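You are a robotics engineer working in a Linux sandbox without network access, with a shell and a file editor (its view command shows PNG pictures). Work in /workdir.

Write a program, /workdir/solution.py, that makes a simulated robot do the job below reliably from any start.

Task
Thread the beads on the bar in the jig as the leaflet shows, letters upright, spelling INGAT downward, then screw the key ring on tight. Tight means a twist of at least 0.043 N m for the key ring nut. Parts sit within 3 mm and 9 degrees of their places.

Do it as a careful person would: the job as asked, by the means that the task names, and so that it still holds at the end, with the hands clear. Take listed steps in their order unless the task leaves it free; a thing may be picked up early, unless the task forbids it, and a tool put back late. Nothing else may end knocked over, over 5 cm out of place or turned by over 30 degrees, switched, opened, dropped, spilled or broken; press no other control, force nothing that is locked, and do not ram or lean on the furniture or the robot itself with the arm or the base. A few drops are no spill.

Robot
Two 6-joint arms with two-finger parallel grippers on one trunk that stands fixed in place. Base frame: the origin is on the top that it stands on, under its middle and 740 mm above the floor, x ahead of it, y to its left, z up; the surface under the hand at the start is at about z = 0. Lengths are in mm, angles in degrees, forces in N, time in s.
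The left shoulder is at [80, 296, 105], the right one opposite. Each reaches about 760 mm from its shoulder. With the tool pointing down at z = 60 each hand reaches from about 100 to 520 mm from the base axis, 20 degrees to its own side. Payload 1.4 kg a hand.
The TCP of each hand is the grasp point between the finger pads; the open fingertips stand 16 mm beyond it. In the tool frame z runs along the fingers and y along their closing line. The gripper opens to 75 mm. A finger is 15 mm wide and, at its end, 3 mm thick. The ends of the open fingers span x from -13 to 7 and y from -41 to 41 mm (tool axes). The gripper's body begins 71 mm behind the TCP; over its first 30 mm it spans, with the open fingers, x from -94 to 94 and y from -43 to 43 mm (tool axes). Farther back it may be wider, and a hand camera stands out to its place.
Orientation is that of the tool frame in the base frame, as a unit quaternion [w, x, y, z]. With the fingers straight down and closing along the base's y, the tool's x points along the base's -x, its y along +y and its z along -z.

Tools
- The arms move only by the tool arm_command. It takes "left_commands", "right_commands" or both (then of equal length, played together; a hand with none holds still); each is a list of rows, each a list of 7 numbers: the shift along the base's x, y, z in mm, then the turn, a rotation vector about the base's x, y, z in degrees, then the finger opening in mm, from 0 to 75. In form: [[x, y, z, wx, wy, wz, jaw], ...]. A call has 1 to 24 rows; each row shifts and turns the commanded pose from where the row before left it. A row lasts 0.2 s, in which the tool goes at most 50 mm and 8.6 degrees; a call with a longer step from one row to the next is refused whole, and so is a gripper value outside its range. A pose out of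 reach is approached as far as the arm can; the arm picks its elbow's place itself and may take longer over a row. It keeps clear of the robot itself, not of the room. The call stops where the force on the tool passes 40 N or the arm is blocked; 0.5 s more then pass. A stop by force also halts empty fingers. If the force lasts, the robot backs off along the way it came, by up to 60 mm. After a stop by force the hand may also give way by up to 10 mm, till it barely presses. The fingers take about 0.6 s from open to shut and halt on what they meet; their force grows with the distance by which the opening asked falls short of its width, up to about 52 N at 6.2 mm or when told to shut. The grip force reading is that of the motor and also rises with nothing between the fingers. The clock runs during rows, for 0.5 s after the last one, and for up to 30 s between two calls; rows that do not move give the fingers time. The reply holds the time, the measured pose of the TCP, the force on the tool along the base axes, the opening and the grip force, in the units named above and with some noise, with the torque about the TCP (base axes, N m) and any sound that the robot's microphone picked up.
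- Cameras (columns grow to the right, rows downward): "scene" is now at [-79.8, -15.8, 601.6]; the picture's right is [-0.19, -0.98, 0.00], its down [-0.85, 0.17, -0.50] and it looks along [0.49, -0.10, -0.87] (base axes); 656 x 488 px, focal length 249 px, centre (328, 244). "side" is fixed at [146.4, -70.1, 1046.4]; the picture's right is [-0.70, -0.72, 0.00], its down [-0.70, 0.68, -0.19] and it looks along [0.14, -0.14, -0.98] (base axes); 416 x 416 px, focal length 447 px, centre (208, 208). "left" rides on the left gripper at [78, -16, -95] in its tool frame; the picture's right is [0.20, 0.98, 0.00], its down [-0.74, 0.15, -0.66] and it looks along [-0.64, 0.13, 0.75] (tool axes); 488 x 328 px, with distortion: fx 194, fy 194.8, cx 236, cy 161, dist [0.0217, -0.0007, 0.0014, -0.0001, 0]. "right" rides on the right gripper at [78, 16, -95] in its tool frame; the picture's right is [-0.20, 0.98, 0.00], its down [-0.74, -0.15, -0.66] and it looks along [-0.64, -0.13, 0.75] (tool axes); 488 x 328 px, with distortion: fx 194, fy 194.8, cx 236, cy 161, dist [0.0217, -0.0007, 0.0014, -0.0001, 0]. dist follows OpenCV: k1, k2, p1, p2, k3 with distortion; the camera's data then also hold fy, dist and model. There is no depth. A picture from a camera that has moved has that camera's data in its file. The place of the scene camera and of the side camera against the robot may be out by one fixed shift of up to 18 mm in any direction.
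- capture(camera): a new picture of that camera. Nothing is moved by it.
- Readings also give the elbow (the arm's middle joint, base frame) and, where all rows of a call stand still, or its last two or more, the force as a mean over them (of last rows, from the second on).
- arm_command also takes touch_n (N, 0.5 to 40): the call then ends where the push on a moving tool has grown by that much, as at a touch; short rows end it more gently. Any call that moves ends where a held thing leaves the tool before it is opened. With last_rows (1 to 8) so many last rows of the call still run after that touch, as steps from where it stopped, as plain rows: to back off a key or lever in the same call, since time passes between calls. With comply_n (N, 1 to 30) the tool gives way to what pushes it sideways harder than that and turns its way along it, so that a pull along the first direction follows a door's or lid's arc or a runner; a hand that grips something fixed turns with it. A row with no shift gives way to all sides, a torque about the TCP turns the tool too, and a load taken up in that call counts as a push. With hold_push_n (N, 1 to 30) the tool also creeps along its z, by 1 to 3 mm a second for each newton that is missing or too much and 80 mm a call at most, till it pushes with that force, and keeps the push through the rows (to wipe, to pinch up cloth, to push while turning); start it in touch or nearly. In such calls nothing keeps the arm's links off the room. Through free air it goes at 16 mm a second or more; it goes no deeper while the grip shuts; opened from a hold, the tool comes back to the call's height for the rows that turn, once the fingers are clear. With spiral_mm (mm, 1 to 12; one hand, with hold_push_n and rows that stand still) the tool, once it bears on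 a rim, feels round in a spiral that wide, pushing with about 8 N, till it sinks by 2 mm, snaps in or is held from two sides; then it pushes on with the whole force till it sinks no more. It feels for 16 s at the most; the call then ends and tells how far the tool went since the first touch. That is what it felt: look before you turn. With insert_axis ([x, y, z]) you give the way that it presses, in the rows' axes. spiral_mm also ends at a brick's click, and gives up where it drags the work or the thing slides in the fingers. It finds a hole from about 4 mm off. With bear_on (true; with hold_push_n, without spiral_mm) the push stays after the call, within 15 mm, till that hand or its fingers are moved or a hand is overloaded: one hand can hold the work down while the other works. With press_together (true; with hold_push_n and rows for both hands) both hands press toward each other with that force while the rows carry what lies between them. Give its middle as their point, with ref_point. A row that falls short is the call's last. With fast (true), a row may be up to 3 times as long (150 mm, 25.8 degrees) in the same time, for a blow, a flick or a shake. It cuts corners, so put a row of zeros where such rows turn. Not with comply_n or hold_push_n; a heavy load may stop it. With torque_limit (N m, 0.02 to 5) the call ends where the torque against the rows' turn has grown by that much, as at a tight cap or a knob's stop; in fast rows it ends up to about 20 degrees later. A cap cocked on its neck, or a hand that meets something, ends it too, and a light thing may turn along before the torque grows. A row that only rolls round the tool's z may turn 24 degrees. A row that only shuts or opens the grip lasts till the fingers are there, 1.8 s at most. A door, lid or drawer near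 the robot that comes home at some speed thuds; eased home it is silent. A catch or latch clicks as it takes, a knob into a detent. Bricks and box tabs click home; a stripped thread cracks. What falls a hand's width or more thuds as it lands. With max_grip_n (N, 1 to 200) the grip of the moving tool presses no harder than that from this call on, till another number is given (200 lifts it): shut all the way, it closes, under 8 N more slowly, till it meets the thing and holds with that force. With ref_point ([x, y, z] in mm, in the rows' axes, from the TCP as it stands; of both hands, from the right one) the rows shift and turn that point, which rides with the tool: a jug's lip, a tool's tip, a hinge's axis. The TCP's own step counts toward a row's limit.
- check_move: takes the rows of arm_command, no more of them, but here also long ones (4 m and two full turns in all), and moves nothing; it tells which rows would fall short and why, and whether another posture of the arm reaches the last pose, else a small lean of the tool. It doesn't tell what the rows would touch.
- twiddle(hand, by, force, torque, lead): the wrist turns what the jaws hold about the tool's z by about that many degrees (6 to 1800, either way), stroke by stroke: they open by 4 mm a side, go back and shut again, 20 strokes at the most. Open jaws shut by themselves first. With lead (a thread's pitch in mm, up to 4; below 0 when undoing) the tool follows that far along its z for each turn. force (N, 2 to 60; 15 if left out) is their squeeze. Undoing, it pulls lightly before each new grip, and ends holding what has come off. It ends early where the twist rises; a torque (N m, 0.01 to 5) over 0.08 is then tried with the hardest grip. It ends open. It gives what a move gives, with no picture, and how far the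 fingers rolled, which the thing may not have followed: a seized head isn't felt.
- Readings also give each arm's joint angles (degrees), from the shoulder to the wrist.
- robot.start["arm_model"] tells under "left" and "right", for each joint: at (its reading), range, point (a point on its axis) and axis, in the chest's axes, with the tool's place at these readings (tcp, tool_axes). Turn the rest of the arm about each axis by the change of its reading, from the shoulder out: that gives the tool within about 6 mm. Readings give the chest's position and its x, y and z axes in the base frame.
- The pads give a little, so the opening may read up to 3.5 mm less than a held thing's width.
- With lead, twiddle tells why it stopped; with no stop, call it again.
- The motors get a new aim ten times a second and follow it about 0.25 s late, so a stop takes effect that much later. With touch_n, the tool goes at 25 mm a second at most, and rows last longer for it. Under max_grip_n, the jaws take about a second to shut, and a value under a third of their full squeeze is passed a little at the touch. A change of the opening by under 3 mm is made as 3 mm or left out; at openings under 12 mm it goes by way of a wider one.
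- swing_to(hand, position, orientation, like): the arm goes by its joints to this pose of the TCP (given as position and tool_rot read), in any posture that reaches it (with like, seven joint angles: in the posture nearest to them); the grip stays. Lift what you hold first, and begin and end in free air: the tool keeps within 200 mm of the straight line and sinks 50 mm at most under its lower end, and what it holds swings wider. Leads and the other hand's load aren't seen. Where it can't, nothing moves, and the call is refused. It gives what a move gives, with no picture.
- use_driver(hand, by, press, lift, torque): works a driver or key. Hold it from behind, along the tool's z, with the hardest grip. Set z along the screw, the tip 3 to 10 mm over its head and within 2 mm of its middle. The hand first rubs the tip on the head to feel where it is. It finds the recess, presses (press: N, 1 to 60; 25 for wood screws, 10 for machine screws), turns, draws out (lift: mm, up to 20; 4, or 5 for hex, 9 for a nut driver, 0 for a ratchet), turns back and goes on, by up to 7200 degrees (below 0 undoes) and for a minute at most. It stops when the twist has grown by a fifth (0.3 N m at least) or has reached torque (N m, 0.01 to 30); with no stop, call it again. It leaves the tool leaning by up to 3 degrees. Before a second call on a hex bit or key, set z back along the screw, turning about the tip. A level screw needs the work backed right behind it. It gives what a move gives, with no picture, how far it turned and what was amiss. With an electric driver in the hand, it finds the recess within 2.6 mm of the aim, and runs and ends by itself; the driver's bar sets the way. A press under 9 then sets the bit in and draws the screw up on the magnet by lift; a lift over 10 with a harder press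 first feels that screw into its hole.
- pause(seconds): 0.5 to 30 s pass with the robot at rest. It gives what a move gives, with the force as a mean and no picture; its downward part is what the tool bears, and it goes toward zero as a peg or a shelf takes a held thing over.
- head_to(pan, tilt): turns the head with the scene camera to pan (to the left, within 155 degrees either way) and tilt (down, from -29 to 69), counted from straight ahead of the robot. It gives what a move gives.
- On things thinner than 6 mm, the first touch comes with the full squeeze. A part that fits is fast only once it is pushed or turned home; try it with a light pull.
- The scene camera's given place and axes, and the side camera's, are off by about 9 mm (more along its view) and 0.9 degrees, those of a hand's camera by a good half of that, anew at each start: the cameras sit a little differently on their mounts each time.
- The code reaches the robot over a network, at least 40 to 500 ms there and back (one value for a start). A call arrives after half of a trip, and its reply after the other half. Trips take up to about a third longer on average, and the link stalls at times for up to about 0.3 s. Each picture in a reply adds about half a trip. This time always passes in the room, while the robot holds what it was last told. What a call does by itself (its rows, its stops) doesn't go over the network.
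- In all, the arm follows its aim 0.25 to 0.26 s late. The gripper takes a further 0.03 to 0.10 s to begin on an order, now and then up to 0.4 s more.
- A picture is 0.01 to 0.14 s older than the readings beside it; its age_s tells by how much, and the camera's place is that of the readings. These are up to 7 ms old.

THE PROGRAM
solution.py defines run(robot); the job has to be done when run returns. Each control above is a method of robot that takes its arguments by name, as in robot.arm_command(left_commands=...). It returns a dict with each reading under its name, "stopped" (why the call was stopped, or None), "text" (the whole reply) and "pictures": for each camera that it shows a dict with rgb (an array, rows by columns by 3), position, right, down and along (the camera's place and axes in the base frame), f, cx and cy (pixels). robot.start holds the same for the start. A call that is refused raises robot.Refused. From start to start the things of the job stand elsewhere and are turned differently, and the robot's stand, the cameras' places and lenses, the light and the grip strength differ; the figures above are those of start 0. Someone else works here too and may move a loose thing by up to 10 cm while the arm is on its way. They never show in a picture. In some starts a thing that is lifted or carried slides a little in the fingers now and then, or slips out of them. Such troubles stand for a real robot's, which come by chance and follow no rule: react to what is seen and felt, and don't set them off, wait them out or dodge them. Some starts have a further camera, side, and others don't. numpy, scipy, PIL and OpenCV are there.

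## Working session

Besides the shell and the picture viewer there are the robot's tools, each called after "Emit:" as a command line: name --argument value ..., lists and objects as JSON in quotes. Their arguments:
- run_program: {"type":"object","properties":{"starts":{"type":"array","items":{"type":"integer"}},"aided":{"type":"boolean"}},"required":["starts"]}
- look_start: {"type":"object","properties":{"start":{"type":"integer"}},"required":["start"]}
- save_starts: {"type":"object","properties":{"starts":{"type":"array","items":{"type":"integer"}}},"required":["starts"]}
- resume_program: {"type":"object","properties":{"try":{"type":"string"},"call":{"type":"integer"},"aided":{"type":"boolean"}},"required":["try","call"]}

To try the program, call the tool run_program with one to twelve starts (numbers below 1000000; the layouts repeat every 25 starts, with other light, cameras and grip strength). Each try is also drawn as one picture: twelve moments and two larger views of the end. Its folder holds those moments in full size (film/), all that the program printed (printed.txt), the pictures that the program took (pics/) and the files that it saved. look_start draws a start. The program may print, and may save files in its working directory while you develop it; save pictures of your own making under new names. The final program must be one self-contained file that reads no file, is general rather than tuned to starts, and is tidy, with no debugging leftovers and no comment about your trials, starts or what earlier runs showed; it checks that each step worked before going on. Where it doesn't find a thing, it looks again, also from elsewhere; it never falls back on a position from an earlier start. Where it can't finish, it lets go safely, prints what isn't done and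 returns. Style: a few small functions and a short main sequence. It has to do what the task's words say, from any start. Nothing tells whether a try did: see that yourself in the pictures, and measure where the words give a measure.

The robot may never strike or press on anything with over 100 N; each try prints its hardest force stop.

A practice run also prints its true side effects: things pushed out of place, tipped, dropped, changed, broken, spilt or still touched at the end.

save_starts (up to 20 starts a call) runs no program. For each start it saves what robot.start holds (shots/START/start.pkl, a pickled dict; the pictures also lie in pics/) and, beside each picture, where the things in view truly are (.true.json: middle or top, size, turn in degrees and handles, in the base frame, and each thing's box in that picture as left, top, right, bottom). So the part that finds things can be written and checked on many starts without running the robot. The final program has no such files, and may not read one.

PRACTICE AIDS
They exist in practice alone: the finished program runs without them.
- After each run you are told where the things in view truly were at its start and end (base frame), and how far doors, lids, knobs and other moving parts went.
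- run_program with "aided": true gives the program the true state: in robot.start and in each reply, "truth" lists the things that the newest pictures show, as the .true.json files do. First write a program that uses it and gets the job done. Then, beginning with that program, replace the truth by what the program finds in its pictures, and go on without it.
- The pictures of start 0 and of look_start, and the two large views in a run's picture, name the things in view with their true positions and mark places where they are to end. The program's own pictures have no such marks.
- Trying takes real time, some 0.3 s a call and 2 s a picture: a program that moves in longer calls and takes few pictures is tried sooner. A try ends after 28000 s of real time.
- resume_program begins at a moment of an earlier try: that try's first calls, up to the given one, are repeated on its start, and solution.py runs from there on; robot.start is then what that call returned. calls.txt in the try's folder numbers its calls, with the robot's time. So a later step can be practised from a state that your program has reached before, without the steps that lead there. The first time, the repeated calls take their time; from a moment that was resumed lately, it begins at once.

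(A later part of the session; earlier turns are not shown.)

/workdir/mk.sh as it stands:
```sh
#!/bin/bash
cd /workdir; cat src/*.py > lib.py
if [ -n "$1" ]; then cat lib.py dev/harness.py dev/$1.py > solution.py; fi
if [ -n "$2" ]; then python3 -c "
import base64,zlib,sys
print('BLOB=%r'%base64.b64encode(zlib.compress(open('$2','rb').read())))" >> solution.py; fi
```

```bash
cd /workdir; ./mk.sh; cat lib.py | sed -n 1,520p
```

```text
"""Threads the charm's beads on the bar in the jig and screws the key ring on.

The grid on the bead board gives each hand picture its true pose. From such pictures the
arms are calibrated, and all places are kept in the board's frame (mm; z = 0 on the table,
y toward the leaflet). A pose is a 4 x 4 matrix.
"""
import itertools
from collections import namedtuple
from contextlib import suppress

import cv2
import numpy as np
from numpy.linalg import inv, norm
from scipy.optimize import least_squares
from scipy.spatial.distance import cdist
from scipy.spatial.transform import Rotation

# From the bar's foot up, as on the leaflet: colour, shape and letter.
CHARM = [("red", "flower", ""), ("purple", "cube", "T"), ("blue", "cube", "A"), ("green", "cube", "G"),
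         ("yellow", "cube", "N"), ("pink", "cube", "I"), ("white", "round", ""), ("steel", "nut", "")]
SPARES = [("orange", "cube", "S"), ("teal", "cube", "E")]

X, Y, Z = np.eye(3)
BOARD_HALF, BOARD_TOP = np.array([280.0, 115.0]), 8.0
JIG_HALF, JIG_TOP = np.array([35.0, 25.0]), 30.0
BAR, BAR_TOP = np.array([0.0, -20.0]), 142.0
FOOT_TOP, BEAD = 35.0, 14.0
CUSHION, WALL = np.array([220.0, -45.0]), 385.0
LEAFLET_HALF, LEAFLET_DEPTH, LEAFLET_BACK, LEAFLET_HEIGHT = 210.0, 135.0, 193.0, 265.0


class Trouble(Exception):
    """A step did not work out."""


# ---------------------------------------------------------------- geometry

def pose(rot=np.eye(3), at=(0, 0, 0)):
    rot, at = np.asarray(rot, float), np.asarray(at, float)
    out = np.zeros(np.broadcast_shapes(rot.shape[:-2], at.shape[:-1]) + (4, 4))
    out[..., :3, :3], out[..., :3, 3], out[..., 3, 3] = rot, at, 1
    return out


def turn(vector):
    """The rotation matrices of rotation vectors in degrees."""
    vector = np.asarray(vector, float)
    rots = Rotation.from_rotvec(np.radians(vector.reshape(-1, 3))).as_matrix()
    return rots.reshape(vector.shape + (3,))


def spin(axis, degrees):
    return turn(np.multiply.outer(degrees, axis))


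def turn_of(frames):
    """The rotation vectors of poses or rotation matrices, in degrees."""
    rots = Rotation.from_matrix(frames[..., :3, :3].reshape(-1, 3, 3))
    return rots.as_rotvec(degrees=True).reshape(frames.shape[:-2] + (3,))


def shifted(frames, by):
    return pose(frames[..., :3, :3], frames[..., :3, 3] + by)


def change(old, new):
    """Shift and turn from one pose to another, as in a row of arm_command."""
    return np.concatenate([(new - old)[..., :3, 3], turn_of(new @ inv(old))], -1)


def moved(frames, by):
    """Poses after such a change."""
    return pose(turn(by[..., 3:]) @ frames[..., :3, :3], frames[..., :3, 3] + by[..., :3])


def apply(frames, points):
    at = frames[..., :3, 3] if np.ndim(points) == 1 else frames[..., None, :3, 3]
    return np.asarray(points, float) @ frames[..., :3, :3].swapaxes(-1, -2) + at


def span(low, high, step):
    return np.linspace(low, high, int(np.ceil(abs(high - low) / step)) + 1)


def lattice(*axes):
    return np.stack(np.meshgrid(*axes, indexing="ij"), -1).reshape(-1, len(axes)).astype(float)


def circle(radius, height, count=24):
    return spin(Z, np.arange(count) * 360 / count) @ [radius, 0, height]


def outline(half, step):
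    """Points along a level rectangle's sides, and their outward normals."""
    points, normals = [], []
    for axis, sign in itertools.product((0, 1), (1, -1)):
        normal, along = sign * np.eye(3)[axis], np.eye(3)[1 - axis]
        for s in span(3 - half[1 - axis], half[1 - axis] - 3, step):
            points.append(normal * half[axis] + along * s)
            normals.append(normal)
    return np.array(points), np.array(normals)


def block(half, top):
    """The corners of a box that stands on the table."""
    return lattice([-1, 1], [-1, 1], [0, 1]) * [*half, top]


def box_gap(points, middle, half):
    beyond = abs(points - middle) - half
    return norm(np.maximum(beyond, 0), axis=-1) + np.minimum(beyond.max(-1), 0)


def pole_gap(points, place, radius, top):
    aside, above = norm(points[..., :2] - place, axis=-1) - radius, points[..., 2] - top
    return np.hypot(np.maximum(aside, 0), np.maximum(above, 0)) + np.minimum(np.maximum(aside, above), 0)


def ground(places):
    """The height of the table, the board or the jig under places."""
    x, y = places[..., 0], places[..., 1]
    on_board = np.minimum(BOARD_HALF[0] - abs(x), BOARD_HALF[1] - abs(y))
    on_jig = np.minimum(JIG_HALF[0] - abs(x - BAR[0]), JIG_HALF[1] - abs(y - BAR[1]))
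    return np.maximum(BOARD_TOP * np.clip(on_board - 0.5, 0, 1), JIG_TOP * np.clip(on_jig - 1.5, 0, 1))


def ground_gap(points):
    return np.minimum.reduce([points[..., 2], box_gap(points, 0, [*BOARD_HALF, BOARD_TOP]),
                              box_gap(points, [*BAR, 0], [*JIG_HALF, JIG_TOP]) - 1])


# ---------------------------------------------------------------- kinematics

UPPER_ARM, FOREARM, CROOK, WRIST_DROP = 264.0, 252.24, 13.76, 74.0
SHOULDER, WRIST = np.array([20.0, 0, 105]), np.array([-44.0, 0, -166.25])
DOWN = np.diag([-1.0, 1, -1])
LOW_STOP = np.array([-125.0, -45, 2, -88, -88, -118])
HIGH_STOP = np.array([125.0, 118, 175, 88, 88, 118])


def skeleton(q):
    """Shoulder, elbow, forearm's end and wrist in the frame of the arm's foot."""
    lean = np.radians(np.cumsum(q[..., 1:4], -1) - [0, CROOK, 0])
    links = np.stack([np.sin(lean), 0 * lean, np.cos(lean)], -1) * [[UPPER_ARM], [FOREARM], [WRIST_DROP]]
    points = SHOULDER + np.cumsum(np.concatenate([0 * links[..., :1, :], links], -2), -2)
    return points @ spin(Z, -q[..., 0])


def tool_of(q):
    """The tool's pose in the frame of the arm's foot."""
    rot = (spin(Z, q[..., 0]) @ spin(Y, q[..., 1:4].sum(-1) - 180) @ spin(X, -q[..., 4])
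           @ spin(Z, -q[..., 5]) @ DOWN)
    return pose(rot, skeleton(q)[..., 3, :] - rot @ WRIST)


def joints_of(tool):
    """The joint angles for poses of the tool; far beyond the stops if out of reach."""
    wrist = apply(tool, WRIST)
    pan = np.arctan2(wrist[..., 1], wrist[..., 0])
    rot = spin(Z, -np.degrees(pan)) @ tool[..., :3, :3] @ DOWN
    pitch = np.arctan2(rot[..., 0, 2], rot[..., 2, 2])
    out = norm(wrist[..., :2], axis=-1) - SHOULDER[0] + WRIST_DROP * np.sin(pitch)
    up = wrist[..., 2] - SHOULDER[2] + WRIST_DROP * np.cos(pitch)
    cosine = (out ** 2 + up ** 2 - UPPER_ARM ** 2 - FOREARM ** 2) / (2 * UPPER_ARM * FOREARM)
    bend = np.arccos(np.clip(cosine, -1, 1))
    lift = np.arctan2(out, up) - np.arctan2(FOREARM * np.sin(bend), UPPER_ARM + FOREARM * np.cos(bend))
    q = np.degrees(np.stack([pan, lift, bend, pitch - lift - bend + np.pi,
                             np.arcsin(np.clip(rot[..., 1, 2], -1, 1)),
                             np.arctan2(-rot[..., 1, 0], rot[..., 1, 1])], -1))
    return q + [0, 0, CROOK, -CROOK, 0, 0] - 999.0 * (cosine[..., None] > 0.98)


def leeway(q):
    """Degrees to the nearest stop, beyond what friction takes."""
    return np.minimum(q - LOW_STOP, HIGH_STOP - q).min(-1) - 1.5


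def loads(q):
    """How much the arm's weight bears on each joint, roughly from -1 to 1."""
    lean = np.radians(np.cumsum(q[..., 1:4], -1))
    sine, sideways, none = np.sin(lean), np.radians(q[..., 4]), 0 * q[..., 0]
    hand = sine[..., 2] * (1 + np.cos(sideways)) / 2
    return np.stack([none, (sine[..., 0] + sine[..., 1]) / 2, sine[..., 1] + 0.3 * hand - 1, hand,
                     -np.sin(sideways) * np.cos(lean[..., 2]), none], -1)


def friction(q):
    """By how many degrees each joint trails its aim."""
    return np.array([0.52, 0.2 + 1.7 * abs(loads(q)[1]), 0.95, 0.85, 0.95, 0.78])


# ---------------------------------------------------------------- pictures

class View:
    """A picture without distortion, and the pose of its camera."""

    def __init__(self, picture):
        self.lens = np.array([[picture["f"], 0, picture["cx"]],
                              [0, picture.get("fy", picture["f"]), picture["cy"]], [0, 0, 1.0]])
        rgb = picture["rgb"].astype(np.float32)
        if picture.get("dist") is not None:
            maps = cv2.initUndistortRectifyMap(self.lens, np.array(picture["dist"], float), None,
                                               self.lens, rgb.shape[1::-1], cv2.CV_32F)
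            rgb = cv2.remap(rgb, *maps, cv2.INTER_CUBIC, borderMode=cv2.BORDER_REPLICATE)
        self.rgb = np.clip(rgb, 0, 255)
        self.grey = np.log(self.rgb.mean(2) + 8)
        self.hidden = np.zeros(self.grey.shape, bool)
        axes = np.array([picture["right"], picture["down"], picture["along"]]).T
        self.pose = pose(Rotation.from_matrix(axes).as_matrix(), picture["position"])

    def pixels(self, points):
        seen = (np.asarray(points, float) - self.pose[:3, 3]) @ self.pose[:3, :3] @ self.lens.T
        return np.where(seen[..., 2:] > 5, seen[..., :2] / np.maximum(seen[..., 2:], 5), -9e3)

    def rays(self, pixels):
        """Directions in the camera's own axes."""
        pixels = np.asarray(pixels, float)
        return np.concatenate([pixels, np.ones_like(pixels[..., :1])], -1) @ inv(self.lens).T

    def on_level(self, pixels, height):
        way = self.rays(pixels) @ self.pose[:3, :3].T
        return self.pose[:3, 3] + way * (height - self.pose[2, 3]) / np.minimum(way[..., 2:], -1e-3)

    def hide(self, corners):
        self.hidden = self.hidden | self.covered(corners)

    def covered(self, corners):
        """The pixels that a convex body covers, as far as it lies before the camera."""
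        local = apply(inv(self.pose), corners)
        front, back = local[local[:, 2] > 10], local[local[:, 2] <= 10]
        share = (front[:, None, 2:] - 10) / (front[:, None, 2:] - back[:, 2:])
        local = np.vstack([front, (front[:, None] + share * (back - front[:, None])).reshape(-1, 3)])
        mask = np.zeros(self.grey.shape, np.uint8)
        if len(local):
            hull = cv2.convexHull(np.round(self.pixels(apply(self.pose, local)) * 8).astype(np.int32))
            cv2.fillConvexPoly(mask, hull, 1, shift=3)
        return mask > 0

    def sample(self, image, points):
        """The values of an image at points in space; NaN outside of the picture."""
        where = self.pixels(points).astype(np.float32)
        flat = np.resize(where.reshape(-1, 2), (-(-where.size // 2000), 1000, 2))
        values = cv2.remap(image, flat, None, cv2.INTER_LINEAR, borderValue=(np.nan,) * 4)
        return values.reshape(-1, *image.shape[2:])[:where.size // 2].reshape(
            where.shape[:-1] + image.shape[2:])


def board_match(view, frames):
    """How well the edges of board and jig show, for each of some poses of the board."""
    image = np.where(view.hidden, np.nan, view.grey)

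    def grey(points):
        return view.sample(image, apply(frames, points))

    edge, out = outline(BOARD_HALF, 5)
    around = np.fmax(grey(edge + 4 * out + BOARD_TOP * Z), grey(edge + 4 * out))
    score = np.nansum(np.clip(around - grey(edge - 4 * out + BOARD_TOP * Z), 0, 0.6), 1)
    edge, out = outline(JIG_HALF, 2.5)
    edge = edge + [*BAR, JIG_TOP]
    return score + np.nansum(np.clip(grey(edge - 4 * out) - grey(edge + 4 * out), 0, 0.6), 1)


def find_board(view):
    """The board's pose in the frame of the scene view, and how well it shows there."""
    step = 5.0
    xs, ys = span(-200, 900, step), span(-800, 800, step)
    top = view.sample(view.grey, lattice(xs, ys, [BOARD_TOP]).reshape(len(xs), len(ys), 3))
    middle = np.nanmean(np.nanpercentile(top, [15, 85]))
    bright = np.nan_to_num(np.clip((top - middle) / 0.3, -1, 1))
    cells = lattice(*[span(-340, 340, step)] * 2, [0])
    best = (-np.inf,)
    for yaw in range(0, 180, 3):
        gap = (np.abs(cells @ turn(Z * yaw))[:, :2] - BOARD_HALF).max(1)
        kernel = 1.0 * ((gap > 0) & (gap < 25)) - 0.4 * (gap < 0)
        match = cv2.filter2D(bright, -1, kernel.reshape(137, 137), borderType=cv2.BORDER_CONSTANT)
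        i, j = np.unravel_index(match.argmax(), match.shape)
        best = max(best, (match[i, j], xs[i], ys[j], yaw))
    _, x, y, yaw = best
    yaw += 180 * (turn(Z * yaw)[:2, 1] @ [x, y] < 0)
    found = np.array([x, y, 0, yaw])
    for reach in (12, 6, 3, 1.5):
        tries = found + lattice(*[np.linspace(-reach, reach, 5)] * 3, np.linspace(-1, 1, 5) * reach / 5)
        score = board_match(view, pose(spin(Z, tries[:, 3]), tries[:, :3]))
        found = tries[np.argsort(score)[-5:]].mean(0)
    return pose(turn(Z * found[3]), found[:3]), score.max()


def find_leaflet(view):
    """The pose of the middle of the leaflet's front edge; the view is in the board's frame."""
    blue = np.log(view.rgb[..., 2] + 8) - np.log(view.rgb[..., 0] + 8)
    up = np.array([0, LEAFLET_DEPTH, LEAFLET_HEIGHT])
    way = up / norm(up)
    foot = np.outer(span(-200, 200, 8), X)
    side = np.outer(span(0.05, 0.95, 0.03), up)
    edge = np.vstack([foot, foot + up, side + LEAFLET_HALF * X, side - LEAFLET_HALF * X])
    out = np.repeat([-way, way, X, -X], [len(foot), len(foot), len(side), len(side)], 0)

    def match(tries):
        rots = spin(Z, -tries[:, 2])
        inner, outer = ((edge + s * out) @ rots + (tries * [1, 1, 0])[:, None] for s in (-4, 4))
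        paper = view.sample(blue, inner) - view.sample(blue, outer)
        light = view.sample(view.grey, inner) - view.sample(view.grey, outer)
        return np.nansum(np.clip(paper, 0, 0.2) + np.clip(light, 0, 0.15), 1)

    tries = lattice(span(-200, 200, 8), span(125, 260, 5), span(-15, 15, 1.5))
    found = tries[np.concatenate([match(part) for part in np.array_split(tries, 20)]).argmax()]
    tries = found + lattice(span(-8, 8, 2), span(-5, 5, 1), span(-1.5, 1.5, 0.5))
    x, y, yaw = tries[np.argsort(match(tries))[-10:]].mean(0)
    return pose(turn(Z * yaw), (x, y, 0))


def grid_points(view):
    """Points on thin bright lines: their pixels, the lines' normals, strength and ground."""
    smooth = cv2.GaussianBlur(view.grey, (0, 0), 1.1)
    gx, gy, xx, yy, xy = (cv2.Sobel(smooth, -1, a, b, scale=(a + b) / 8)
                          for a, b in ((1, 0), (0, 1), (2, 0), (0, 2), (1, 1)))
    spread = np.hypot((xx - yy) / 2, xy)
    strength = spread - (xx + yy) / 2
    angle = np.arctan2(-2 * xy, yy - xx) / 2
    normal = np.dstack([np.cos(angle), np.sin(angle)])
    offset = (gx * normal[..., 0] + gy * normal[..., 1]) / np.maximum(strength, 1e-6)
    ground = cv2.medianBlur(view.grey, 5)
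    flat = cv2.morphologyEx(ground, cv2.MORPH_GRADIENT, np.ones((7, 7), np.uint8)) < 0.35
    good = flat & (abs(offset) < 0.55) & (strength > 0.005) & (spread > 0.3 * strength)
    good[:3] = good[view.hidden] = good[:, :3] = good[:, -3:] = False
    pixels = np.argwhere(good)[:, ::-1] + offset[good, None] * normal[good]
    return pixels, normal[good], strength[good], ground[good]


class GridFit:
    """Fits a view's pose to the board's 10 mm grid, from one patch outward."""
    ORIGIN = np.array([0.0, 5.0, BOARD_TOP])

    def __init__(self, view):
        pixels, normal, strength, ground = grid_points(view)
        self.start = shifted(view.pose, -self.ORIGIN)
        rays, places = view.rays(pixels), view.on_level(pixels, BOARD_TOP)
        across = np.c_[normal, -(normal * rays[:, :2]).sum(1)] @ view.pose[:3, :3].T
        slant = np.arctan2(abs(across[:, 1]), abs(across[:, 0])) - np.pi / 4
        depth = (places - view.pose[:3, 3]) @ view.pose[:3, 2]
        good = ((abs(places[:, :2]) < BOARD_HALF + 12).all(1) & (abs(slant) > 0.35)
                & (depth ** 2 < 3 * view.lens[0, 0] * self.start[2, 3]))
        if good.sum() < 200:
            raise Trouble("no grid in view")
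        good &= ground < np.percentile(ground[good], 30) + 0.5
        good &= strength >= np.sort(strength[good])[-3000:][0]
        self.rays, self.places = rays[good], (places[good] - self.ORIGIN)[:, :2]
        self.axis = (slant[good] > 0).astype(int)
        self.weight = np.minimum(strength[good] / np.percentile(strength[good], 75), 1) ** 2

    def step(self, camera, weight, scale, lines=None):
        way, index = self.rays @ camera[:3, :3].T, (np.arange(len(self.axis)), self.axis)
        reach = -way * camera[2, 3] / way[:, 2:]
        place = (reach + camera[:3, 3])[index]
        self.miss = (place + 5) % 10 - 5 if lines is None else place - lines
        slope = np.eye(3)[self.axis]
        slope[:, 2] = -way[index] / way[:, 2]
        jac = np.c_[slope, np.radians(np.cross(reach, slope))]
        weighted = jac.T * weight / (1 + (self.miss / scale) ** 2) ** 2
        self.firmness = weighted @ jac + np.diag([0.001] * 3 + [0.03] * 3)
        return moved(camera, -np.linalg.solve(self.firmness, weighted @ self.miss))

    def grow(self, seed):
        far = norm(self.places - seed, axis=1)
        lines, weight = np.zeros(len(far)), self.weight * (far < 30)
        for axis in (0, 1):
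            some = (self.axis == axis) & (far < 30)
            waves = lattice(*[np.linspace(-0.024, 0.024, 17)] * 2) + np.eye(2)[axis] / 10
            phases = waves @ (self.places[some] - seed).T
            sums = np.exp(2j * np.pi * phases) @ self.weight[some]
            count = phases[abs(sums).argmax()] - np.angle(sums[abs(sums).argmax()]) / 2 / np.pi
            lines[some] = 10 * (np.round(count) + np.round(seed[axis] / 10))
            weight[some] *= abs(count - np.round(count)) < 0.2
        camera = self.start
        for scale in (100, 100, 2):
            camera = self.step(camera, weight, scale, lines)
        for radius, scale in itertools.product((35, 45, 60, 80, 110, 150, 220, 600, 600), (1.5, 0.8)):
            camera = self.step(camera, self.weight * (far < radius), scale)
        hits = np.bincount(self.axis, self.weight * np.cos(self.miss * np.pi / 5), 2)
        return camera, (hits / (np.bincount(self.axis, self.weight, 2) + 10)).min()

    def solve(self, doubt):
        """The camera's pose, but for whole cells of the grid. The less expected, the better it has to fit."""
        seeds = self.places[::max(1, len(self.places) // 60)]
        near = norm(self.places - seeds[:, None], axis=2) < 30
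        rich = np.minimum(near @ (self.weight * self.axis), near @ (self.weight * (1 - self.axis)))
        for _ in range(4):
            seed = seeds[rich.argmax()]
            rich[norm(seeds - seed, axis=1) < 30] = -1
            camera, score = self.grow(seed)
            if score > 0.7 + min(0.2 * norm(change(self.start, camera)[3:]) / doubt, 0.17):
                cells = np.round((camera - self.start)[:2, 3] / 10)
                return shifted(camera, self.ORIGIN - [*cells * 10, 0])
        raise Trouble("the grid does not fit")


def fix_on_grid(view, doubt):
    """Sets the view's true pose, which lies about doubt mm from the present one.

    Gives the matrix that weighs an error of this pose, as a shift and a turn.
    """
    fit = GridFit(view)
    guess, view.pose = view.pose, fit.solve(doubt)
    shifts = 10 * lattice(*[span(-1, 1, 1 / (1 + doubt // 4))] * 2, [0]) * (1 + doubt // 4)
    score = board_match(view, pose(at=-shifts))
    score -= (norm(shifts + (view.pose - guess)[:3, 3] * [1, 1, 0], axis=1) / doubt) ** 2 / 2
    view.pose = shifted(view.pose, shifts[score.argmax()])
    miss = change(guess, view.pose)
    if score.max() - np.sort(score)[-2] < 3 or max(abs(miss[2]), 2 * norm(miss[3:])) > 4 * doubt:
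        view.pose = guess
        raise Trouble("the grid leaves the camera's place in doubt")
    return np.linalg.cholesky(inv(inv(fit.firmness) + np.diag([0.4] * 3 + [0.13] * 3) ** 2)).T


def find_fingertips(brightest):
    """The pixels of the open fingers' two tips, in the brightest of many grey pictures."""
    smooth = cv2.resize(brightest, None, fx=4, fy=4, interpolation=cv2.INTER_CUBIC)
    tips = []
    for left, right in ((150, 236), (236, 330)):
        patch = np.exp(smooth[400:800, 4 * left:4 * right])
        dark, bright = np.percentile(patch[-80:], 10), np.percentile(patch[:200], 20)
        labels = cv2.connectedComponents((patch < (dark + bright) / 2).astype(np.uint8))[1]
        rows, columns = np.nonzero(labels == np.bincount(labels[-1])[1:].argmax() + 1)
        end = rows < rows.min() + 8
        tips.append((np.array([columns[end].mean() + 4 * left, rows[end].mean() + 400]) - 1.5) / 4)
    return np.array(tips)


# ---------------------------------------------------------------- arms

ARM_FOOT = np.array([38.0, 102, 68])
FINGERTIPS = np.array([[5.7, -39.05, 16], [5.7, 39.05, 16]])
FINGER = np.array([[-6, 0, 17], [7, 0, 17], [7, 4, 17], [-6, 4, 17],
                   [-60, 0, -62], [14, 0, -62], [14, 34, -62], [-60, 34, -62.0]])
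RAIL = lattice([-60, 16], [-75, 75], [-60, -85])
MIRROR = np.array([[1, 1, 1, 1], [1, -1, 1, 1]])
FINGER_BALLS = np.array([[3.5, 1, 12.5, 3.5], [-3, 1, 12.5, 3.5], [2, 2, 2, 6], [-10, 2, 2, 6],
                         [1, 4, -13, 9], [-16, 4, -13, 9], [-1, 7, -33, 13], [-27, 7, -33, 13],
                         [-2, 17, -60, 18], [-30, 17, -58, 21], [-56, 16, -62, 18], [-80, 16, -68, 16]])
HAND_BALLS = np.array([[-24, 25, -82, 23], [-24, -25, -82, 23], [-66, 25, -86, 25], [-66, -25, -86, 25],
                       [-44, 0, -118, 33], [-44, 0, -166, 40], [0, 6, -116, 12], [25, 9, -115, 12],
                       [50, 12, -114, 12], [85, 16, -108, 21.0]])
LINK_SHARES = np.vstack([np.linspace(*np.eye(4)[i:i + 2], 6)[1:] for i in (0, 1)] + [[0, 0, 0.5, 0.5]])
USUAL_ERRORS = np.array([[0, 0, 0, 0, 0, 0], [0, 0, 0, 0, 0, 0], [0, 0.6, -0.6, 0.9, -0.6, 0], [0] * 6])
ROW_UNITS = np.repeat([0.1, 0.01], 3)
ERROR_SIZES = np.array([[20, 20, 10, 1, 1, 1], [0.5, 1, 1, 4, 1, 2], [0.5] * 6, [4, 4, 10, 0.5, 0.5, 0.5]])


class Arm:
    """One arm: its calibration, its camera, and moves that make up for the joints' friction."""

    def __init__(self, robot, side, board):
        self.robot, self.side = robot, side
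        self.foot = pose(at=(60, 300 if side == "left" else -300, 0))
        self.stand = inv(board) @ self.foot
        self.command = None
        self.read(robot.start)
        self.jaw, self.extra = 75.0, np.zeros((2, 6))
        self.eye = View(robot.start["pictures"][side])
        self.mount = inv(self.foot @ tool_of(self.q)) @ self.eye.pose
        self.errors, self.rest, self.fixes = USUAL_ERRORS, np.zeros(6), []
        self.brightest, self.tips, self.balance = self.eye.grey, None, 0
        self.load, self.held = None, None

    def read(self, reply):
        rot = Rotation.from_quat(np.roll(reply[self.side + "_tool_rot"], -1)).as_matrix()
        tool = inv(self.foot) @ pose(rot, reply[self.side + "_position"])
        self.q = joints_of(tool)
        self.opening, self.twist = reply[self.side + "_opening"], reply[self.side + "_torque"][2]
        self.stopped = reply.get("stopped") or "out of reach" in reply.get("text", "") and "out of reach"
        if self.stopped or self.command is None:
            self.command = tool

    def model(self, q, errors):
        """The true poses of the tool, and the camera's in the tool's frame."""
        stand, offset, sag, mount = errors
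        return (moved(self.stand, stand) @ tool_of(q + offset + sag * loads(q)),
                self.mount @ moved(np.eye(4), mount))

    def tool(self, q=None):
        return moved(self.model(self.q if q is None else q, self.errors)[0], self.rest)

    def camera(self, tools):
        return tools @ self.mount @ moved(np.eye(4), self.errors[3])

    def joints(self, tools):
        stand, offset, sag, _ = self.errors
        q = joints_of(inv(moved(self.stand, stand)) @ moved(tools, -self.rest))
        return q - offset - sag * loads(q - offset)

    def heading(self, places):
        """The direction from the arm's foot to places, in degrees."""
        way = np.asarray(places)[..., :2] - self.stand[:2, 3]
        return np.degrees(np.arctan2(way[..., 1], way[..., 0]))

    def margin(self):
        """The room to keep around the arm, which is less once it is calibrated."""
        return 18 if len(self.fixes) > 2 else 45

    def calibrate(self):
        """Fits the errors of stand, joints and camera mount to the fixed pictures."""
        q, cameras, weights = map(np.array, zip(*self.fixes[:15], *self.fixes[15:][-45:]))

        def misses(flat):
            tools, mount = self.model(q, flat.reshape(4, 6))
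            tips = []
            if self.tips is not None:
                self.eye.pose = mount
                tips = (self.eye.pixels(FINGERTIPS) - self.tips).ravel()
            return np.r_[(weights @ change(tools @ mount, cameras)[..., None]).ravel(),
                         np.repeat(tips, 8), (flat - USUAL_ERRORS.ravel()) / ERROR_SIZES.ravel()]

        self.errors = least_squares(misses, self.errors.ravel(), loss="soft_l1", f_scale=2,
                                    x_scale=ERROR_SIZES.ravel(), ftol=1e-3).x.reshape(4, 6)

    def look(self):
        """A picture by the hand's camera, in its true pose if the grid shows."""
        view = View(self.robot.capture(camera=self.side)["pictures"][self.side])
        view.pose = self.camera(np.eye(4))
        view.hide(RAIL)
```

```bash
cd /workdir; sed -n 520,1040p lib.py
```

```text
        view.hide(RAIL)
        for sign in (1, -1):
            view.hide((FINGER + Y * self.opening / 2) * [1, sign, 1])
        if self.opening > 74:
            self.brightest = np.maximum(self.brightest, view.grey)
        view.pose = self.camera(self.tool())
        try:
            weight = fix_on_grid(view, max(2.0, 15 / (1 + len(self.fixes))))
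        except Trouble:
            view.fixed = False
            return view
        if len(self.fixes) < 15 or abs(self.q - self.fixes[-1][0]).max() > 8:
            self.fixes.append((self.q, view.pose, weight))
            self.calibrate()
        tool, mount = self.model(self.q, self.errors)
        self.rest, view.fixed = change(tool, view.pose @ inv(mount)), True
        return view

    def play(self, aims, step=30.0, **options):
        """Commands the tool through joint angles, by so many mm a row; tells whether it got through."""
        rows, last = [], joints_of(self.command)
        for aim in np.clip(aims, LOW_STOP + 0.5, HIGH_STOP - 0.5):
            rough = np.diff(tool_of(np.linspace(last, aim, 9))[:, :3, 3], axis=0)
            count = max(norm(rough, axis=1).max() * 8 / step, abs(aim - last).sum() / 8.4)
            for frame in tool_of(np.linspace(last, aim, int(count) + 2)[1:]):
                row = np.round(change(self.command, frame) / ROW_UNITS) * ROW_UNITS
                self.command = moved(self.command, row)
                rows.append(row.tolist() + [self.jaw])
            last = aim
        for first in range(0, len(rows), 24):
            self.read(self.robot.arm_command(**{self.side + "_commands": rows[first:first + 24]}, **options))
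            if self.stopped:
                return False
        return True

    def send(self, path, step=30.0, **options):
        """Goes through joint angles. The aims lead by what friction takes, and relax at the end."""
        aims, here, ways = [], self.q, np.zeros(6)
        for q in path:
            ways, here = np.where(abs(q - here) > 0.02, np.sign(q - here), ways), q
            aims.append(q + ways * (friction(q) + np.where(ways > 0, *self.extra)))
        if not self.play(aims + [aims[-1]] * 3 + [here], step, **options):
            return False
        short = np.clip(ways * (here - self.q), -0.5, 0.5)
        self.extra = np.clip(self.extra + 0.7 * short * [ways > 0, ways < 0], -0.5, 0.7)
        return True

    def settle(self, target, allowed, frame=np.eye(4), tries=12):
        """Brings a frame that rides on the tool to a pose; gives the miss as a multiple of the allowed.

        Every joint that moves lands a little at random, so each try moves as few as will do.
        """
        for _ in range(tries):
            here = self.tool() @ frame
            miss = change(here, target) / allowed
            if norm(miss) < 1:
                break
            effect = change(here, self.tool(self.q + np.eye(6)) @ frame) / allowed
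            choices = lattice(*[[0, 1]] * 6)[1:]
            effects = choices[..., None] * effect
            steps = np.linalg.solve(effects @ effects.swapaxes(1, 2) + 0.02 * np.eye(6),
                                    (effects @ miss)[..., None])[..., 0]
            scatter = 0.09 * norm(effect, axis=1)
            cost = norm(steps @ effect - miss, axis=1) ** 2 + choices @ scatter ** 2
            if not self.send([self.q + steps[cost.argmin()]], step=12):
                break
        return norm(change(self.tool() @ frame, target) / allowed)

    def glide(self, target, speed=8.0, **options):
        """Takes the tool in a straight line to a pose, by so many mm a row."""
        here = self.tool()
        way = change(here, target)
        count = int(max(norm(way[:3]) / speed, norm(way[3:]) / 6)) + 1
        path = self.joints(moved(here, np.outer(np.arange(1, count + 1) / count, way)))
        if leeway(path).min() < -12:
            raise Trouble("out of the %s arm's reach" % self.side)
        return self.send(path, **options)

    def grip(self, jaw, force=15.0):
        """Sets the fingers' opening; gives the one that they reach."""
        self.jaw = float(jaw)
        self.read(self.robot.arm_command(**{self.side + "_commands": [[0.0] * 6 + [self.jaw]] * 2},
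                                         max_grip_n=force))
        return self.opening

    def holds(self):
        return self.jaw == 0 and self.opening > 8

    def base(self):
        """The pose of the robot's base frame."""
        return moved(self.stand, self.errors[0]) @ inv(self.foot)

    def hand(self, jaw):
        """Centres and radii of balls that cover the hand; the first eight cover the fingers' ends."""
        fingers = ((FINGER_BALLS + [0, jaw / 2, 0, 0])[:, None] * MIRROR).reshape(-1, 4)
        balls = np.vstack([fingers, HAND_BALLS * MIRROR[int(self.side == "left")]])
        return balls[:, :3], balls[:, 3]

    def balls(self, q, jaw):
        """The same for the whole arm at joint angles."""
        centres, radii = self.hand(jaw)
        bones = apply(moved(self.stand, self.errors[0]), LINK_SHARES @ skeleton(q))
        return np.concatenate([apply(self.tool(q), centres), bones], -2), np.r_[radii, [45] * len(LINK_SHARES)]

    def own_gap(self, q, jaw):
        """The room between the hand and the arm's own foot and upper arm."""
        centres, radii = self.hand(jaw)
        shoulder, elbow = np.moveaxis(skeleton(q)[..., :2, None, :], -3, 0)
        centres, way = apply(tool_of(q), centres), (elbow - shoulder) / UPPER_ARM
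        along = np.clip(((centres - shoulder) * way).sum(-1, keepdims=True), 0, UPPER_ARM)
        gaps = np.minimum(norm(centres - shoulder - along * way, axis=-1) - 48, box_gap(centres, 0, ARM_FOOT))
        return (gaps - radii).min(-1)


# ---------------------------------------------------------------- parts

HOLD = np.array([1.0, 0, 13])
RING_HEIGHT, RING_RADIUS = 21.5, 10.7
RING = circle(RING_RADIUS, 0) @ spin(X, 90) + RING_HEIGHT * Z
# The ways in which each shape can lie: the tilt of its hole and its roll about that.
LIES = {"cube": [(0, 0), (90, 0), (90, 45)], "flower": [(0, 0), (90, 30)],
        "round": [(0, 0), (80, 0)], "nut": [(0, 0)] + [(90, roll) for roll in (-60, -28, -14, 0, 14, 28, 60, 90)]}
CUBE_TURNS = pose(turn(np.array([0 * X, X, -X, Y, -Y, 2 * X]) * 90))


def facing(heading, pitch, at=(0, 0, 0)):
    """Poses of the tool that hold a thing at a place; with more pitch the camera is lower."""
    return pose(spin(Z, heading) @ spin(Y, np.negative(pitch)) @ DOWN, at) @ pose(at=-HOLD)


def outside(shape, points):
    """How far points lie outside of a shape."""
    x, y, z = points.T
    radius = np.hypot(x, y)
    side = {"cube": box_gap(points[:, :2], 0, 5.5) - 1.5, "round": np.hypot(radius, z) - 8.5,
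            "flower": radius - 7.8 + 0.7 * np.cos(6 * np.arctan2(y, x)), "nut": radius - 6.8}[shape]
    edge = {"cube": 0.8, "round": 0.1, "flower": 2.5, "nut": 0.3}[shape]
    end = np.maximum(z + 1.5 * (shape == "nut"), -z)
    return box_gap(np.c_[np.maximum(side + 7, 0), end], 0, 7 - edge) - edge


def skin(shape):
    """Points on a shape's surface, one to the square millimetre, and their normals."""
    points = lattice(*[span(-9, 9, 1)] * 3)
    points = points[abs(outside(shape, points) + 0.01) < 0.5]
    normals = np.array([outside(shape, points + d) - outside(shape, points - d) for d in np.eye(3) / 10]).T
    normals /= norm(normals, axis=1, keepdims=True) + 1e-9
    return points - normals * outside(shape, points)[:, None], normals


def glyph(letter):
    """A face's letter, or its hole if it has none: 16 mm wide, ten pixels to the millimetre."""
    image = np.zeros((200, 200), np.float32)
    if letter:
        image += cv2.putText(np.uint8(image), letter, (60, 130), cv2.FONT_HERSHEY_SIMPLEX, 3.1, 255, 14) / 255
    else:
        cv2.circle(image, (100, 100), 24, 1, -1)
    left, top, width, height = cv2.boundingRect(np.uint8(image > 0.5))
    return cv2.getRectSubPix(cv2.GaussianBlur(image, (0, 0), 4), (161, 161), (left + width / 2, top + height / 2))


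def ink(faces, points, normals):
    """How dark a bead's surface is from its hole and letters, and how that stands out on each face."""
    dark, pattern = np.zeros((2, len(points)))
    for frame, image in faces:
        _, across, up = (points @ frame[:3, :3]).T
        some = (normals @ frame[:3, 0] > 0.8) & (np.maximum(abs(across), abs(up)) < 5.5)
        dark[some] = image[np.intp(80.5 - 10 * up[some]), np.intp(80.5 + 10 * across[some])]
        pattern[some] = dark[some] - dark[some].mean()
    return dark, pattern


class Part:
    """A bead or the nut. Its frame lies in the middle of its body, with z up along its hole."""

    def __init__(self, colour, shape, letter=""):
        self.colour, self.shape = colour, shape
        self.name = "key ring" if shape == "nut" else colour + " bead"
        self.points, self.normals = skin(shape)
        self.hull = np.vstack([self.points[::3], RING]) if shape == "nut" else self.points[::3]
        tilts, rolls = np.transpose(LIES[shape])
        self.lies = spin(X, tilts) @ spin(Z, rolls)
        self.faces = [(frame, glyph("")) for frame in pose(spin(Y, [90, -90]))]
        self.faces += [(frame, glyph(letter)) for frame in pose(spin(Z, [0, 90, 180, 270])) if letter]
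        self.dark, self.pattern = ink(self.faces, self.points, self.normals)
        self.width = 17.0 if shape in ("flower", "round") else 14.0
        self.reversible = shape != "nut" and letter in "HINOSXZ"
        step = {"cube": 90, "flower": 60, "round": 15, "nut": 180}[shape]
        ends = spin(X, [0, 180][:1 + self.reversible])
        self.alike = pose(spin(Z, np.arange(0, 360, step))[:, None] @ ends).reshape(-1, 4, 4)
        self.pose, self.sightings = None, []

    def balls(self):
        balls = np.array([[0, 0, 0, 10.0], [0, 0, RING_HEIGHT, 12]])[:1 + (self.shape == "nut")]
        return apply(self.pose, balls[:, :3]), balls[:, 3]

    def flips(self, poses):
        """The quarter turns from each pose to an upright one."""
        up = abs(poses[..., 2, 2]) if self.reversible else poses[..., 2, 2]
        return 1 * (up < (0.9 if self.shape == "round" else 0.7)) + (up < -0.7)

    def resting(self, poses):
        """The poses that the part falls into when let go, and by how many degrees it tips."""
        ups = poses[..., 2, :3]
        faces = np.sign(ups) * np.eye(3)[abs(ups).argmax(-1)]
        if self.shape != "cube":
            roll = (abs(ups[..., 1:2]) / 2 if self.shape == "nut" else 1) * X + Y
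            faces = np.where(abs(ups[..., 2:]) > 0.75, ups * Z, np.clip(ups, -roll, roll) + 1e-9)
        faces = (poses[..., :3, :3] @ faces[..., None])[..., 0]
        faces /= norm(faces, axis=-1, keepdims=True)
        angles = np.degrees(np.arccos(np.clip(faces[..., 2], -1, 1)))
        axes = np.cross(faces, Z)
        tips = turn(axes * (angles / (norm(axes, axis=-1) + 1e-9))[..., None])
        return self.grounded(pose(tips @ poses[..., :3, :3], poses[..., :3, 3])), angles

    def grounded(self, poses):
        """The poses, moved up or down till the part touches the board or the table."""
        points = apply(poses, self.hull)
        return shifted(poses, np.multiply.outer((ground(points) - points[..., 2]).max(-1), Z))

    def put(self, found):
        """Takes a pose: among those that look alike, the nearest to the last."""
        poses, last = found @ self.alike, np.eye(4) if self.pose is None else self.pose
        self.pose = poses[((poses * last)[:, :3, :3].sum((1, 2)) + 9 * (poses[:, 2, 2] > -0.7)).argmax()]

    def grasps(self, pitches):
        """Poses of the tool in the part's frame."""
        step = {"cube": 90, "flower": 30}.get(self.shape, 15)
        grasps = facing(*lattice(np.arange(0, 360, step), pitches).T)
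        if self.shape != "nut":
            return grasps
        grasps = shifted(grasps, -1.5 * Z * abs(grasps[:, :1, 1]))
        x, y, z = np.moveaxis(apply(inv(grasps), RING), -1, 0)
        return grasps[~((abs(y) > 5) & (z < 18) & (x < 8.5) & (x > 0.65 * z - 18)).any(1)]


# ---------------------------------------------------------------- parts in pictures

# Logarithms of red and of blue over green, less those of the board, as real and imaginary part.
TINTS = {"red": 0.84 + 0.15j, "purple": 0.09 + 0.45j, "blue": -0.39 + 0.31j, "green": -0.5 - 0.19j,
         "yellow": 0.06 - 0.82j, "pink": 0.37 + 0.19j, "orange": 0.34 - 0.5j, "teal": -0.83 + 0.06j}


def disc(radius):
    return cv2.getStructuringElement(cv2.MORPH_ELLIPSE, (2 * int(radius) + 1,) * 2)


def peaks(image, where, size):
    """How far the pixels of one region rise over all that is larger than a disc of that size there."""
    image = cv2.GaussianBlur(image, (0, 0), 0.5)
    lowest = cv2.erode(np.where(where, cv2.medianBlur(image, 5), 9), disc(size))
    return np.where(where, image - cv2.dilate(np.where(where, lowest, -9), disc(size)), np.nan)


def likeness(view, part, far):
    """For each pixel, from -1 to 1, how much it looks like a part at this distance."""
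    if part.colour in TINTS:
        ratio = view.tint / TINTS[part.colour]
        nearest = view.colours == list(TINTS).index(part.colour)
        like = np.clip(5 * (ratio.real - abs(ratio.imag) / 2 - 0.42), -1, nearest)
        return np.where(view.hidden, np.maximum(like, 0), like).astype(np.float32)
    size = 13 * view.lens[0, 0] / far
    light = peaks(view.grey, view.board, size) / 0.14 - 2.3
    bluish = peaks(view.tint.imag - view.tint.real, view.table, size) / 0.04 - 2.5
    plain = 10 * (0.25 - abs(view.tint + 0.05))
    return np.nan_to_num(np.clip(np.minimum(np.fmax(light, bluish), plain), -1, 1)).astype(np.float32)


def wires(view, size):
    """For each pixel, from 0 to 1, how much it stands out as part of a line thinner than that size."""
    plain = cv2.medianBlur(np.uint8(view.rgb), 2 * int(size) + 3) + 8.0
    thin = norm(np.log((view.rgb + 8) / plain), axis=2) * np.where(view.table, 8, 4) * ~view.clutter
    return np.where(view.hidden, np.nan, cv2.GaussianBlur(np.clip(thin - 0.3, 0, 1), (0, 0), 0.6))


def sighting(view, part, place):
    """A view, with the images that poses of a part near a place are matched to.

    They hold the likeness, the dark marks or the wires, and the edges' strength with their direction doubled.
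    """
    far = norm(view.pose[:3, 3] - place)
    size = min(3 * view.lens[0, 0] / far, 9)
    marks = wires(view, size) if part.shape == "nut" else cv2.morphologyEx(view.grey, cv2.MORPH_BLACKHAT, disc(size))
    level = np.nan_to_num(view.sample(view.grey, place + lattice(*[[-4, 0, 4]] * 3))).mean()
    down, right = np.gradient(view.rgb / np.exp(level), axis=(0, 1))
    edges = ((right + 1j * down) ** 2).mean(2) + 1e-9
    edges *= np.log1p(5 * np.sqrt(abs(edges))) / abs(edges) * ~view.clutter
    return view, np.float32(np.dstack([likeness(view, part, far), marks, edges.real, edges.imag]))


def along_edges(loops, sighted):
    """How strongly closed lines in space run along edges in a picture, on average."""
    view, images = sighted
    sides = np.roll(loops, -1, -2) - loops
    edges = view.sample(images, loops + np.multiply.outer([1, 3, 5], sides) / 6)[..., 2:].mean(0) @ [1, 1j]
    ways = (view.pixels(loops + sides) - view.pixels(loops)) @ [1, 1j] + 1e-9
    return -np.nansum((edges * abs(ways) ** 3 / ways ** 2).real, -1) / abs(ways).sum(-1)


def along_ring(poses, sighted, unseen):
    """How much more wire shows along the key ring than around it; what is out of sight counts as told."""
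    view, images = sighted
    radial = (RING - RING_HEIGHT * Z) / RING_RADIUS
    aside = np.cross(np.cross(Y, radial), apply(inv(poses), view.pose[:3, 3])[:, None])
    aside *= np.sign((aside * radial).sum(-1, keepdims=True)) / norm(aside, axis=-1, keepdims=True)
    on, around = (view.sample(images, apply(poses, RING + by * aside))[..., 1] for by in (0, 3.5))
    return (np.nan_to_num(on, nan=unseen) - np.nan_to_num(around)).mean(1)


def evidence(part, poses, sighted):
    """How well a picture bears out each pose: by colour, by outline, and by hole and letters or by ring."""
    view, images = sighted
    points = apply(poses, part.points)
    like, marks = np.moveaxis(view.sample(images, points)[..., :2], -1, 0)
    eyes = apply(inv(poses), view.pose[:3, 3])
    eyes /= norm(eyes, axis=1, keepdims=True)
    slant, ups = eyes @ part.normals.T, poses[:, 2, :3]
    areas = np.maximum(slant, 0) / part.width ** 2
    if part.shape == "nut":
        mirrored = 2 * slant * (ups @ part.normals.T) - (eyes * ups).sum(1, keepdims=True)
        areas *= np.clip(1 + 1.5 * mirrored, 0.2, 1)
        detail = 2 * along_ring(poses, sighted, 0.35)
    else:
        detail = 20 * np.nansum(areas * (part.pattern * np.minimum(marks, 0.8) - 0.03 * part.dark), 1)
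    farthest = (view.pixels(points) @ circle(1, 0, 28)[:, :2].T).argmax(1)
    rim = 1.5 * along_edges(np.take_along_axis(points, farthest[..., None], 1), sighted)
    return np.array([np.nansum(areas * like * (1 - part.dark), 1), rim, detail])


def legibility(part, found, view):
    """How well a part's hole and letters show in a pose, on the faces that the camera sees squarely."""
    grid, total = lattice([7], *[span(-5, 5, 0.5)] * 2) * [1, 1, -1], 0
    for frame, image in part.faces:
        eye = apply(inv(found @ frame), view.pose[:3, 3])
        squarely = eye[0] / norm(eye) - 0.4
        patch = view.sample(view.grey, apply(found @ frame, grid)).reshape(21, 21).T
        if squarely > 0 and not np.isnan(patch).any():
            match = cv2.matchTemplate(-patch, image[40:121:5, 40:121:5], cv2.TM_CCOEFF_NORMED)
            total += 6 * squarely * (match.max() - 0.6)
    return total


def support(part, found, sighted):
    """How well a part shows in a pose: about 2 if clearly, about 0 if not at all."""
    colour, rim, detail = evidence(part, found[None], sighted)[:, 0]
    if part.shape == "nut":
        return 0.7 * (colour + rim) + 6 * (along_ring(found[None], sighted, 0)[0] - 0.28)
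    return min(colour + rim + detail, 5 * colour)


def fit(part, place, sightings, dice):
    """The pose on the ground near a place that fits some pictures best."""
    def worth(tries):
        return np.array([sum(evidence(part, some, sighted).sum(0) for sighted in sightings) for some in tries])

    places, poses = place + lattice(*[span(-4, 4, 2)] * 2, [0]), []
    for lie in part.lies:
        tries = part.grounded(pose(spin(Z, np.arange(0, 360, 10))[:, None] @ lie, places))
        poses.append(tries.reshape(-1, 4, 4)[worth(tries).argmax()])
    poses = np.array(poses)
    scores = worth([poses])[0]
    for step in np.geomspace(1.2, 0.15, 7):
        steps = dice.normal(0, step, (30, len(poses), 6)) * (dice.random((30, len(poses), 6)) < 0.7)
        tries = part.grounded(moved(poses, steps * [1, 1, 0, 0, 0, 6]))
        gains = np.vstack([scores, worth(tries.reshape(6, -1, 4, 4)).reshape(30, -1)])
        poses, scores = np.vstack([[poses], tries])[gains.argmax(0), range(len(poses))], gains.max(0)
    if part.shape == "cube":
        poses = (poses[:, None] @ CUBE_TURNS).reshape(-1, 4, 4)
    scores = worth([poses])[0] + 0.03 * poses[:, 2, 2] * (1 if part.pose is None else part.pose[2, 2])
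    if part.shape != "nut":
        scores += [sum(legibility(part, one, view) for view, _ in sightings) for one in poses]
    return poses[scores.argmax()]


def blobs(view, part):
    """The likeliest places on the ground for a part in a view, each with a score."""
    xs, ys = span(-450, 450, 3), span(-300, 240, 3)
    places = lattice(xs, ys, [7])
    places[:, 2] += ground(places)
    like = likeness(view, part, max(100, 0.9 * view.pose[2, 3]))
    like[view.clutter | view.jig & (like <= 0)] = -1
    seen = np.nan_to_num(view.sample(like, places), nan=-1).reshape(len(xs), len(ys))
    way = view.pose[:3, 3] - places
    score = cv2.GaussianBlur(seen, (0, 0), 1.4).ravel() + 0.5 * way[:, 2] / norm(way, axis=1) - norm(way, axis=1) / 800
    found = []
    while len(found) < 3 and score.max() > 0:
        found.append((score.max(), places[score.argmax()], view))
        score[norm(places - found[-1][1], axis=1) < 25] = -1
    return found


# ---------------------------------------------------------------- the bench and ways across it

def see_board(robot):
    """The board's pose in the base frame, and a scene view in the board's frame."""
    reply = robot.start
    for pan in (0, -30, 30, 0):
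        scene = View(reply["pictures"]["scene"])
        board, score = find_board(scene)
        if score > 175:
            scene.pose = inv(board) @ scene.pose
            return board, scene
        robot.head_to(pan=pan, tilt=55)
        reply = robot.capture(camera="scene")
    raise Trouble("the bead board is not to be found")


class Bench:
    """What stands where, and how the arms keep clear of it."""

    def __init__(self, robot):
        board, scene = see_board(robot)
        self.leaflet = find_leaflet(scene)
        self.arms = sorted((Arm(robot, side, board) for side in ("left", "right")),
                           key=lambda arm: norm(arm.stand[:2, 3] - BAR))
        self.parts, self.threaded = [Part(*one) for one in CHARM + SPARES], 0
        self.dice, self.failed_grasps = np.random.default_rng(0), []

    def other(self, arm):
        return self.arms[arm is self.arms[0]]

    def leaflet_gap(self, points):
        x, y, z = np.moveaxis(apply(inv(self.leaflet), points), -1, 0)
        lean = np.arctan2(LEAFLET_DEPTH, LEAFLET_HEIGHT)
        return np.maximum.reduce([z * np.sin(lean) - y * np.cos(lean), abs(x) - LEAFLET_HALF - 5,
                                  z - LEAFLET_HEIGHT, y - LEAFLET_BACK + 0.2 * z]) - 4

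    def gaps(self, points, arm, but=None):
        """The distances from points to all that an arm must not touch, but for one part."""
        other, from_base = self.other(arm), apply(inv(arm.base()), points)
        gaps = [self.leaflet_gap(points), WALL - points[..., 1], pole_gap(points, CUSHION, 11, 18),
                pole_gap(from_base, 0, 55, 25), pole_gap(from_base, 0, 38, 700),
                box_gap(from_base, other.foot[:3, 3], ARM_FOOT), pole_gap(from_base, other.foot[:2, 3], 60, 130),
                pole_gap(points, BAR, 10, FOOT_TOP + BEAD * min(self.threaded, 7))]
        if but != "bar":
            gaps.append(pole_gap(points, BAR, 3, BAR_TOP))
        balls = [part.balls() for part in self.parts if part is not but and part.pose is not None]
        centres, radii = other.balls(other.q, other.jaw)
        centres, radii = (np.concatenate(both) for both in zip((centres, radii + 30), *balls))
        apart = cdist(points.reshape(-1, 3), centres) - radii
        return np.minimum.reduce(gaps + [apart.min(1).reshape(points.shape[:-1])])

    def clearance(self, arm, q, jaw, but=None):
        """The room around an arm at joint angles; at a part, its fingertips may go low."""
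        centres, radii = arm.balls(q, jaw)
        below = ground_gap(centres) - radii
        tips = below[..., :8]
        below[..., :8] = np.maximum(4 * tips - 1, 0.8 * tips + 2.2) if but else tips - 15
        return np.minimum(np.minimum(self.gaps(centres, arm, but) - radii, below).min(-1), 4 * arm.own_gap(q, jaw))

    def route(self, start, goal, is_free):
        """A way between joint angles. Trees grow from both ends, through ever wider detours, till they meet."""
        def link(tree, q):
            for way in (tree[0], min(tree, key=lambda way: norm(way[-1] - q))):
                if is_free(way[-1], q):
                    tree.append(way + [q])
                    return way

        widths, trees = np.linspace(0.1, 1.6, 500)[:, None] ** 0.7, ([[start]], [[goal]])
        detours = [0, -20, 0, -10, 0, 0] + self.dice.normal(size=(500, 6)) * [12, 18, 22, 20, 15, 25]
        vias = start + self.dice.uniform(-0.1, 1.1, widths.shape) * (goal - start) + widths * detours
        for q in [goal, *vias[leeway(vias) > 2]]:
            there, back = (is_free(q, q) and link(tree, q) for tree in trees)
            if there and back:
                return there[1:] + [q] + back[::-1]

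    def travel(self, arm, goal):
        """Moves an arm to joint angles. Toward the ends of the way, it may have as little room as there."""
        def is_free(one, other, count=6):
            q = np.linspace(one, other, count)
            room = (ends_room + 0.15 * cdist(tool_of(q)[:, :3, 3], tool_of(ends)[:, :3, 3])).min(1)
            return (all(self.clearance(arm, q, jaw) >= np.minimum(room, arm.margin()))
                    and (count > abs(other - one).max() * 1.5 or is_free(one, other, 3 * count)))

        if leeway(goal) < -3:
            raise Trouble("out of the %s arm's reach" % arm.side)
        jaw, ends = max(arm.jaw, arm.opening), np.array([arm.q, goal])
        ends_room = self.clearance(arm, ends, jaw) - 2
        route = self.route(*ends, is_free)
        if not route:
            raise Trouble("no free way for the %s arm" % arm.side)
        if not arm.send(np.repeat(route, 2, 0)[:-1], step=15 if arm.load else 30):
            raise Trouble("the %s arm was stopped: %s" % (arm.side, arm.stopped))

    def ease(self, arm, tools, jaw, but=None):
        """How comfortably an arm takes poses of its tool; below zero where it cannot."""
        q = arm.joints(tools)
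        ease = np.minimum(leeway(q), 8)
        some = ease > 0
        if some.any():
            ease[some] = np.minimum(ease[some], self.clearance(arm, q[some], jaw, but) - 1)
        return ease

    def viewpoint(self, arm, spot, far, aside, slant):
        """Joint angles from which an arm's camera sees a spot from above, at least so far off.

        If it can, the hand turns aside from the arm's direction and pitches by the given angles.
        """
        heading, pitch, side, farther = self.dice.uniform([-120, -45, -20, 1], [120, 50, 20, 2.2], (4000, 4)).T
        rots = spin(Z, arm.heading(spot) + heading) @ spin(Y, -pitch) @ spin(X, side) @ DOWN
        cameras = arm.camera(pose(rots))
        sights = cameras[:, :3, :3] @ [0, -0.3, 0.95]
        q = arm.joints(pose(rots, spot - cameras[:, :3, 3] - sights * far * farther[:, None]))
        lines = spot - sights[:, None] * span(30, 140, 10)[:, None]
        blocked = np.minimum(self.gaps(lines, arm), ground_gap(lines)).min(1) < 9
        cost = 100 * farther + np.maximum(pitch - slant, 3 * (slant - pitch)) + 80 * blocked
        cost += 0.1 * abs(q - arm.q).sum(1) if aside is None else abs(heading - aside)
        for best in sorted(np.flatnonzero(leeway(q) > 3), key=cost.take):
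            if all(self.clearance(arm, q[best], jaw) > arm.margin() for jaw in (0, arm.jaw)):
                return q[best]
        raise Trouble("the %s arm cannot look there" % arm.side)

    def clutter(self, arm):
        """The corners of convex bodies that hide the board or the table from an arm's camera."""
        yield block([9, 9], FOOT_TOP + BEAD * min(self.threaded, 6)) + [*BAR, 0]
        yield block([3, 3], BAR_TOP + 2) + [*BAR, 0]
        yield block([10, 10], 18) + [*CUSHION, 0]
        yield apply(arm.base(), block([35, 35], 500))
        yield apply(self.leaflet, [[x, share * LEAFLET_DEPTH - 3, share * LEAFLET_HEIGHT]
                                   for x in (-LEAFLET_HALF - 5, LEAFLET_HALF + 5) for share in (0, 1)])
        for one in self.arms:
```

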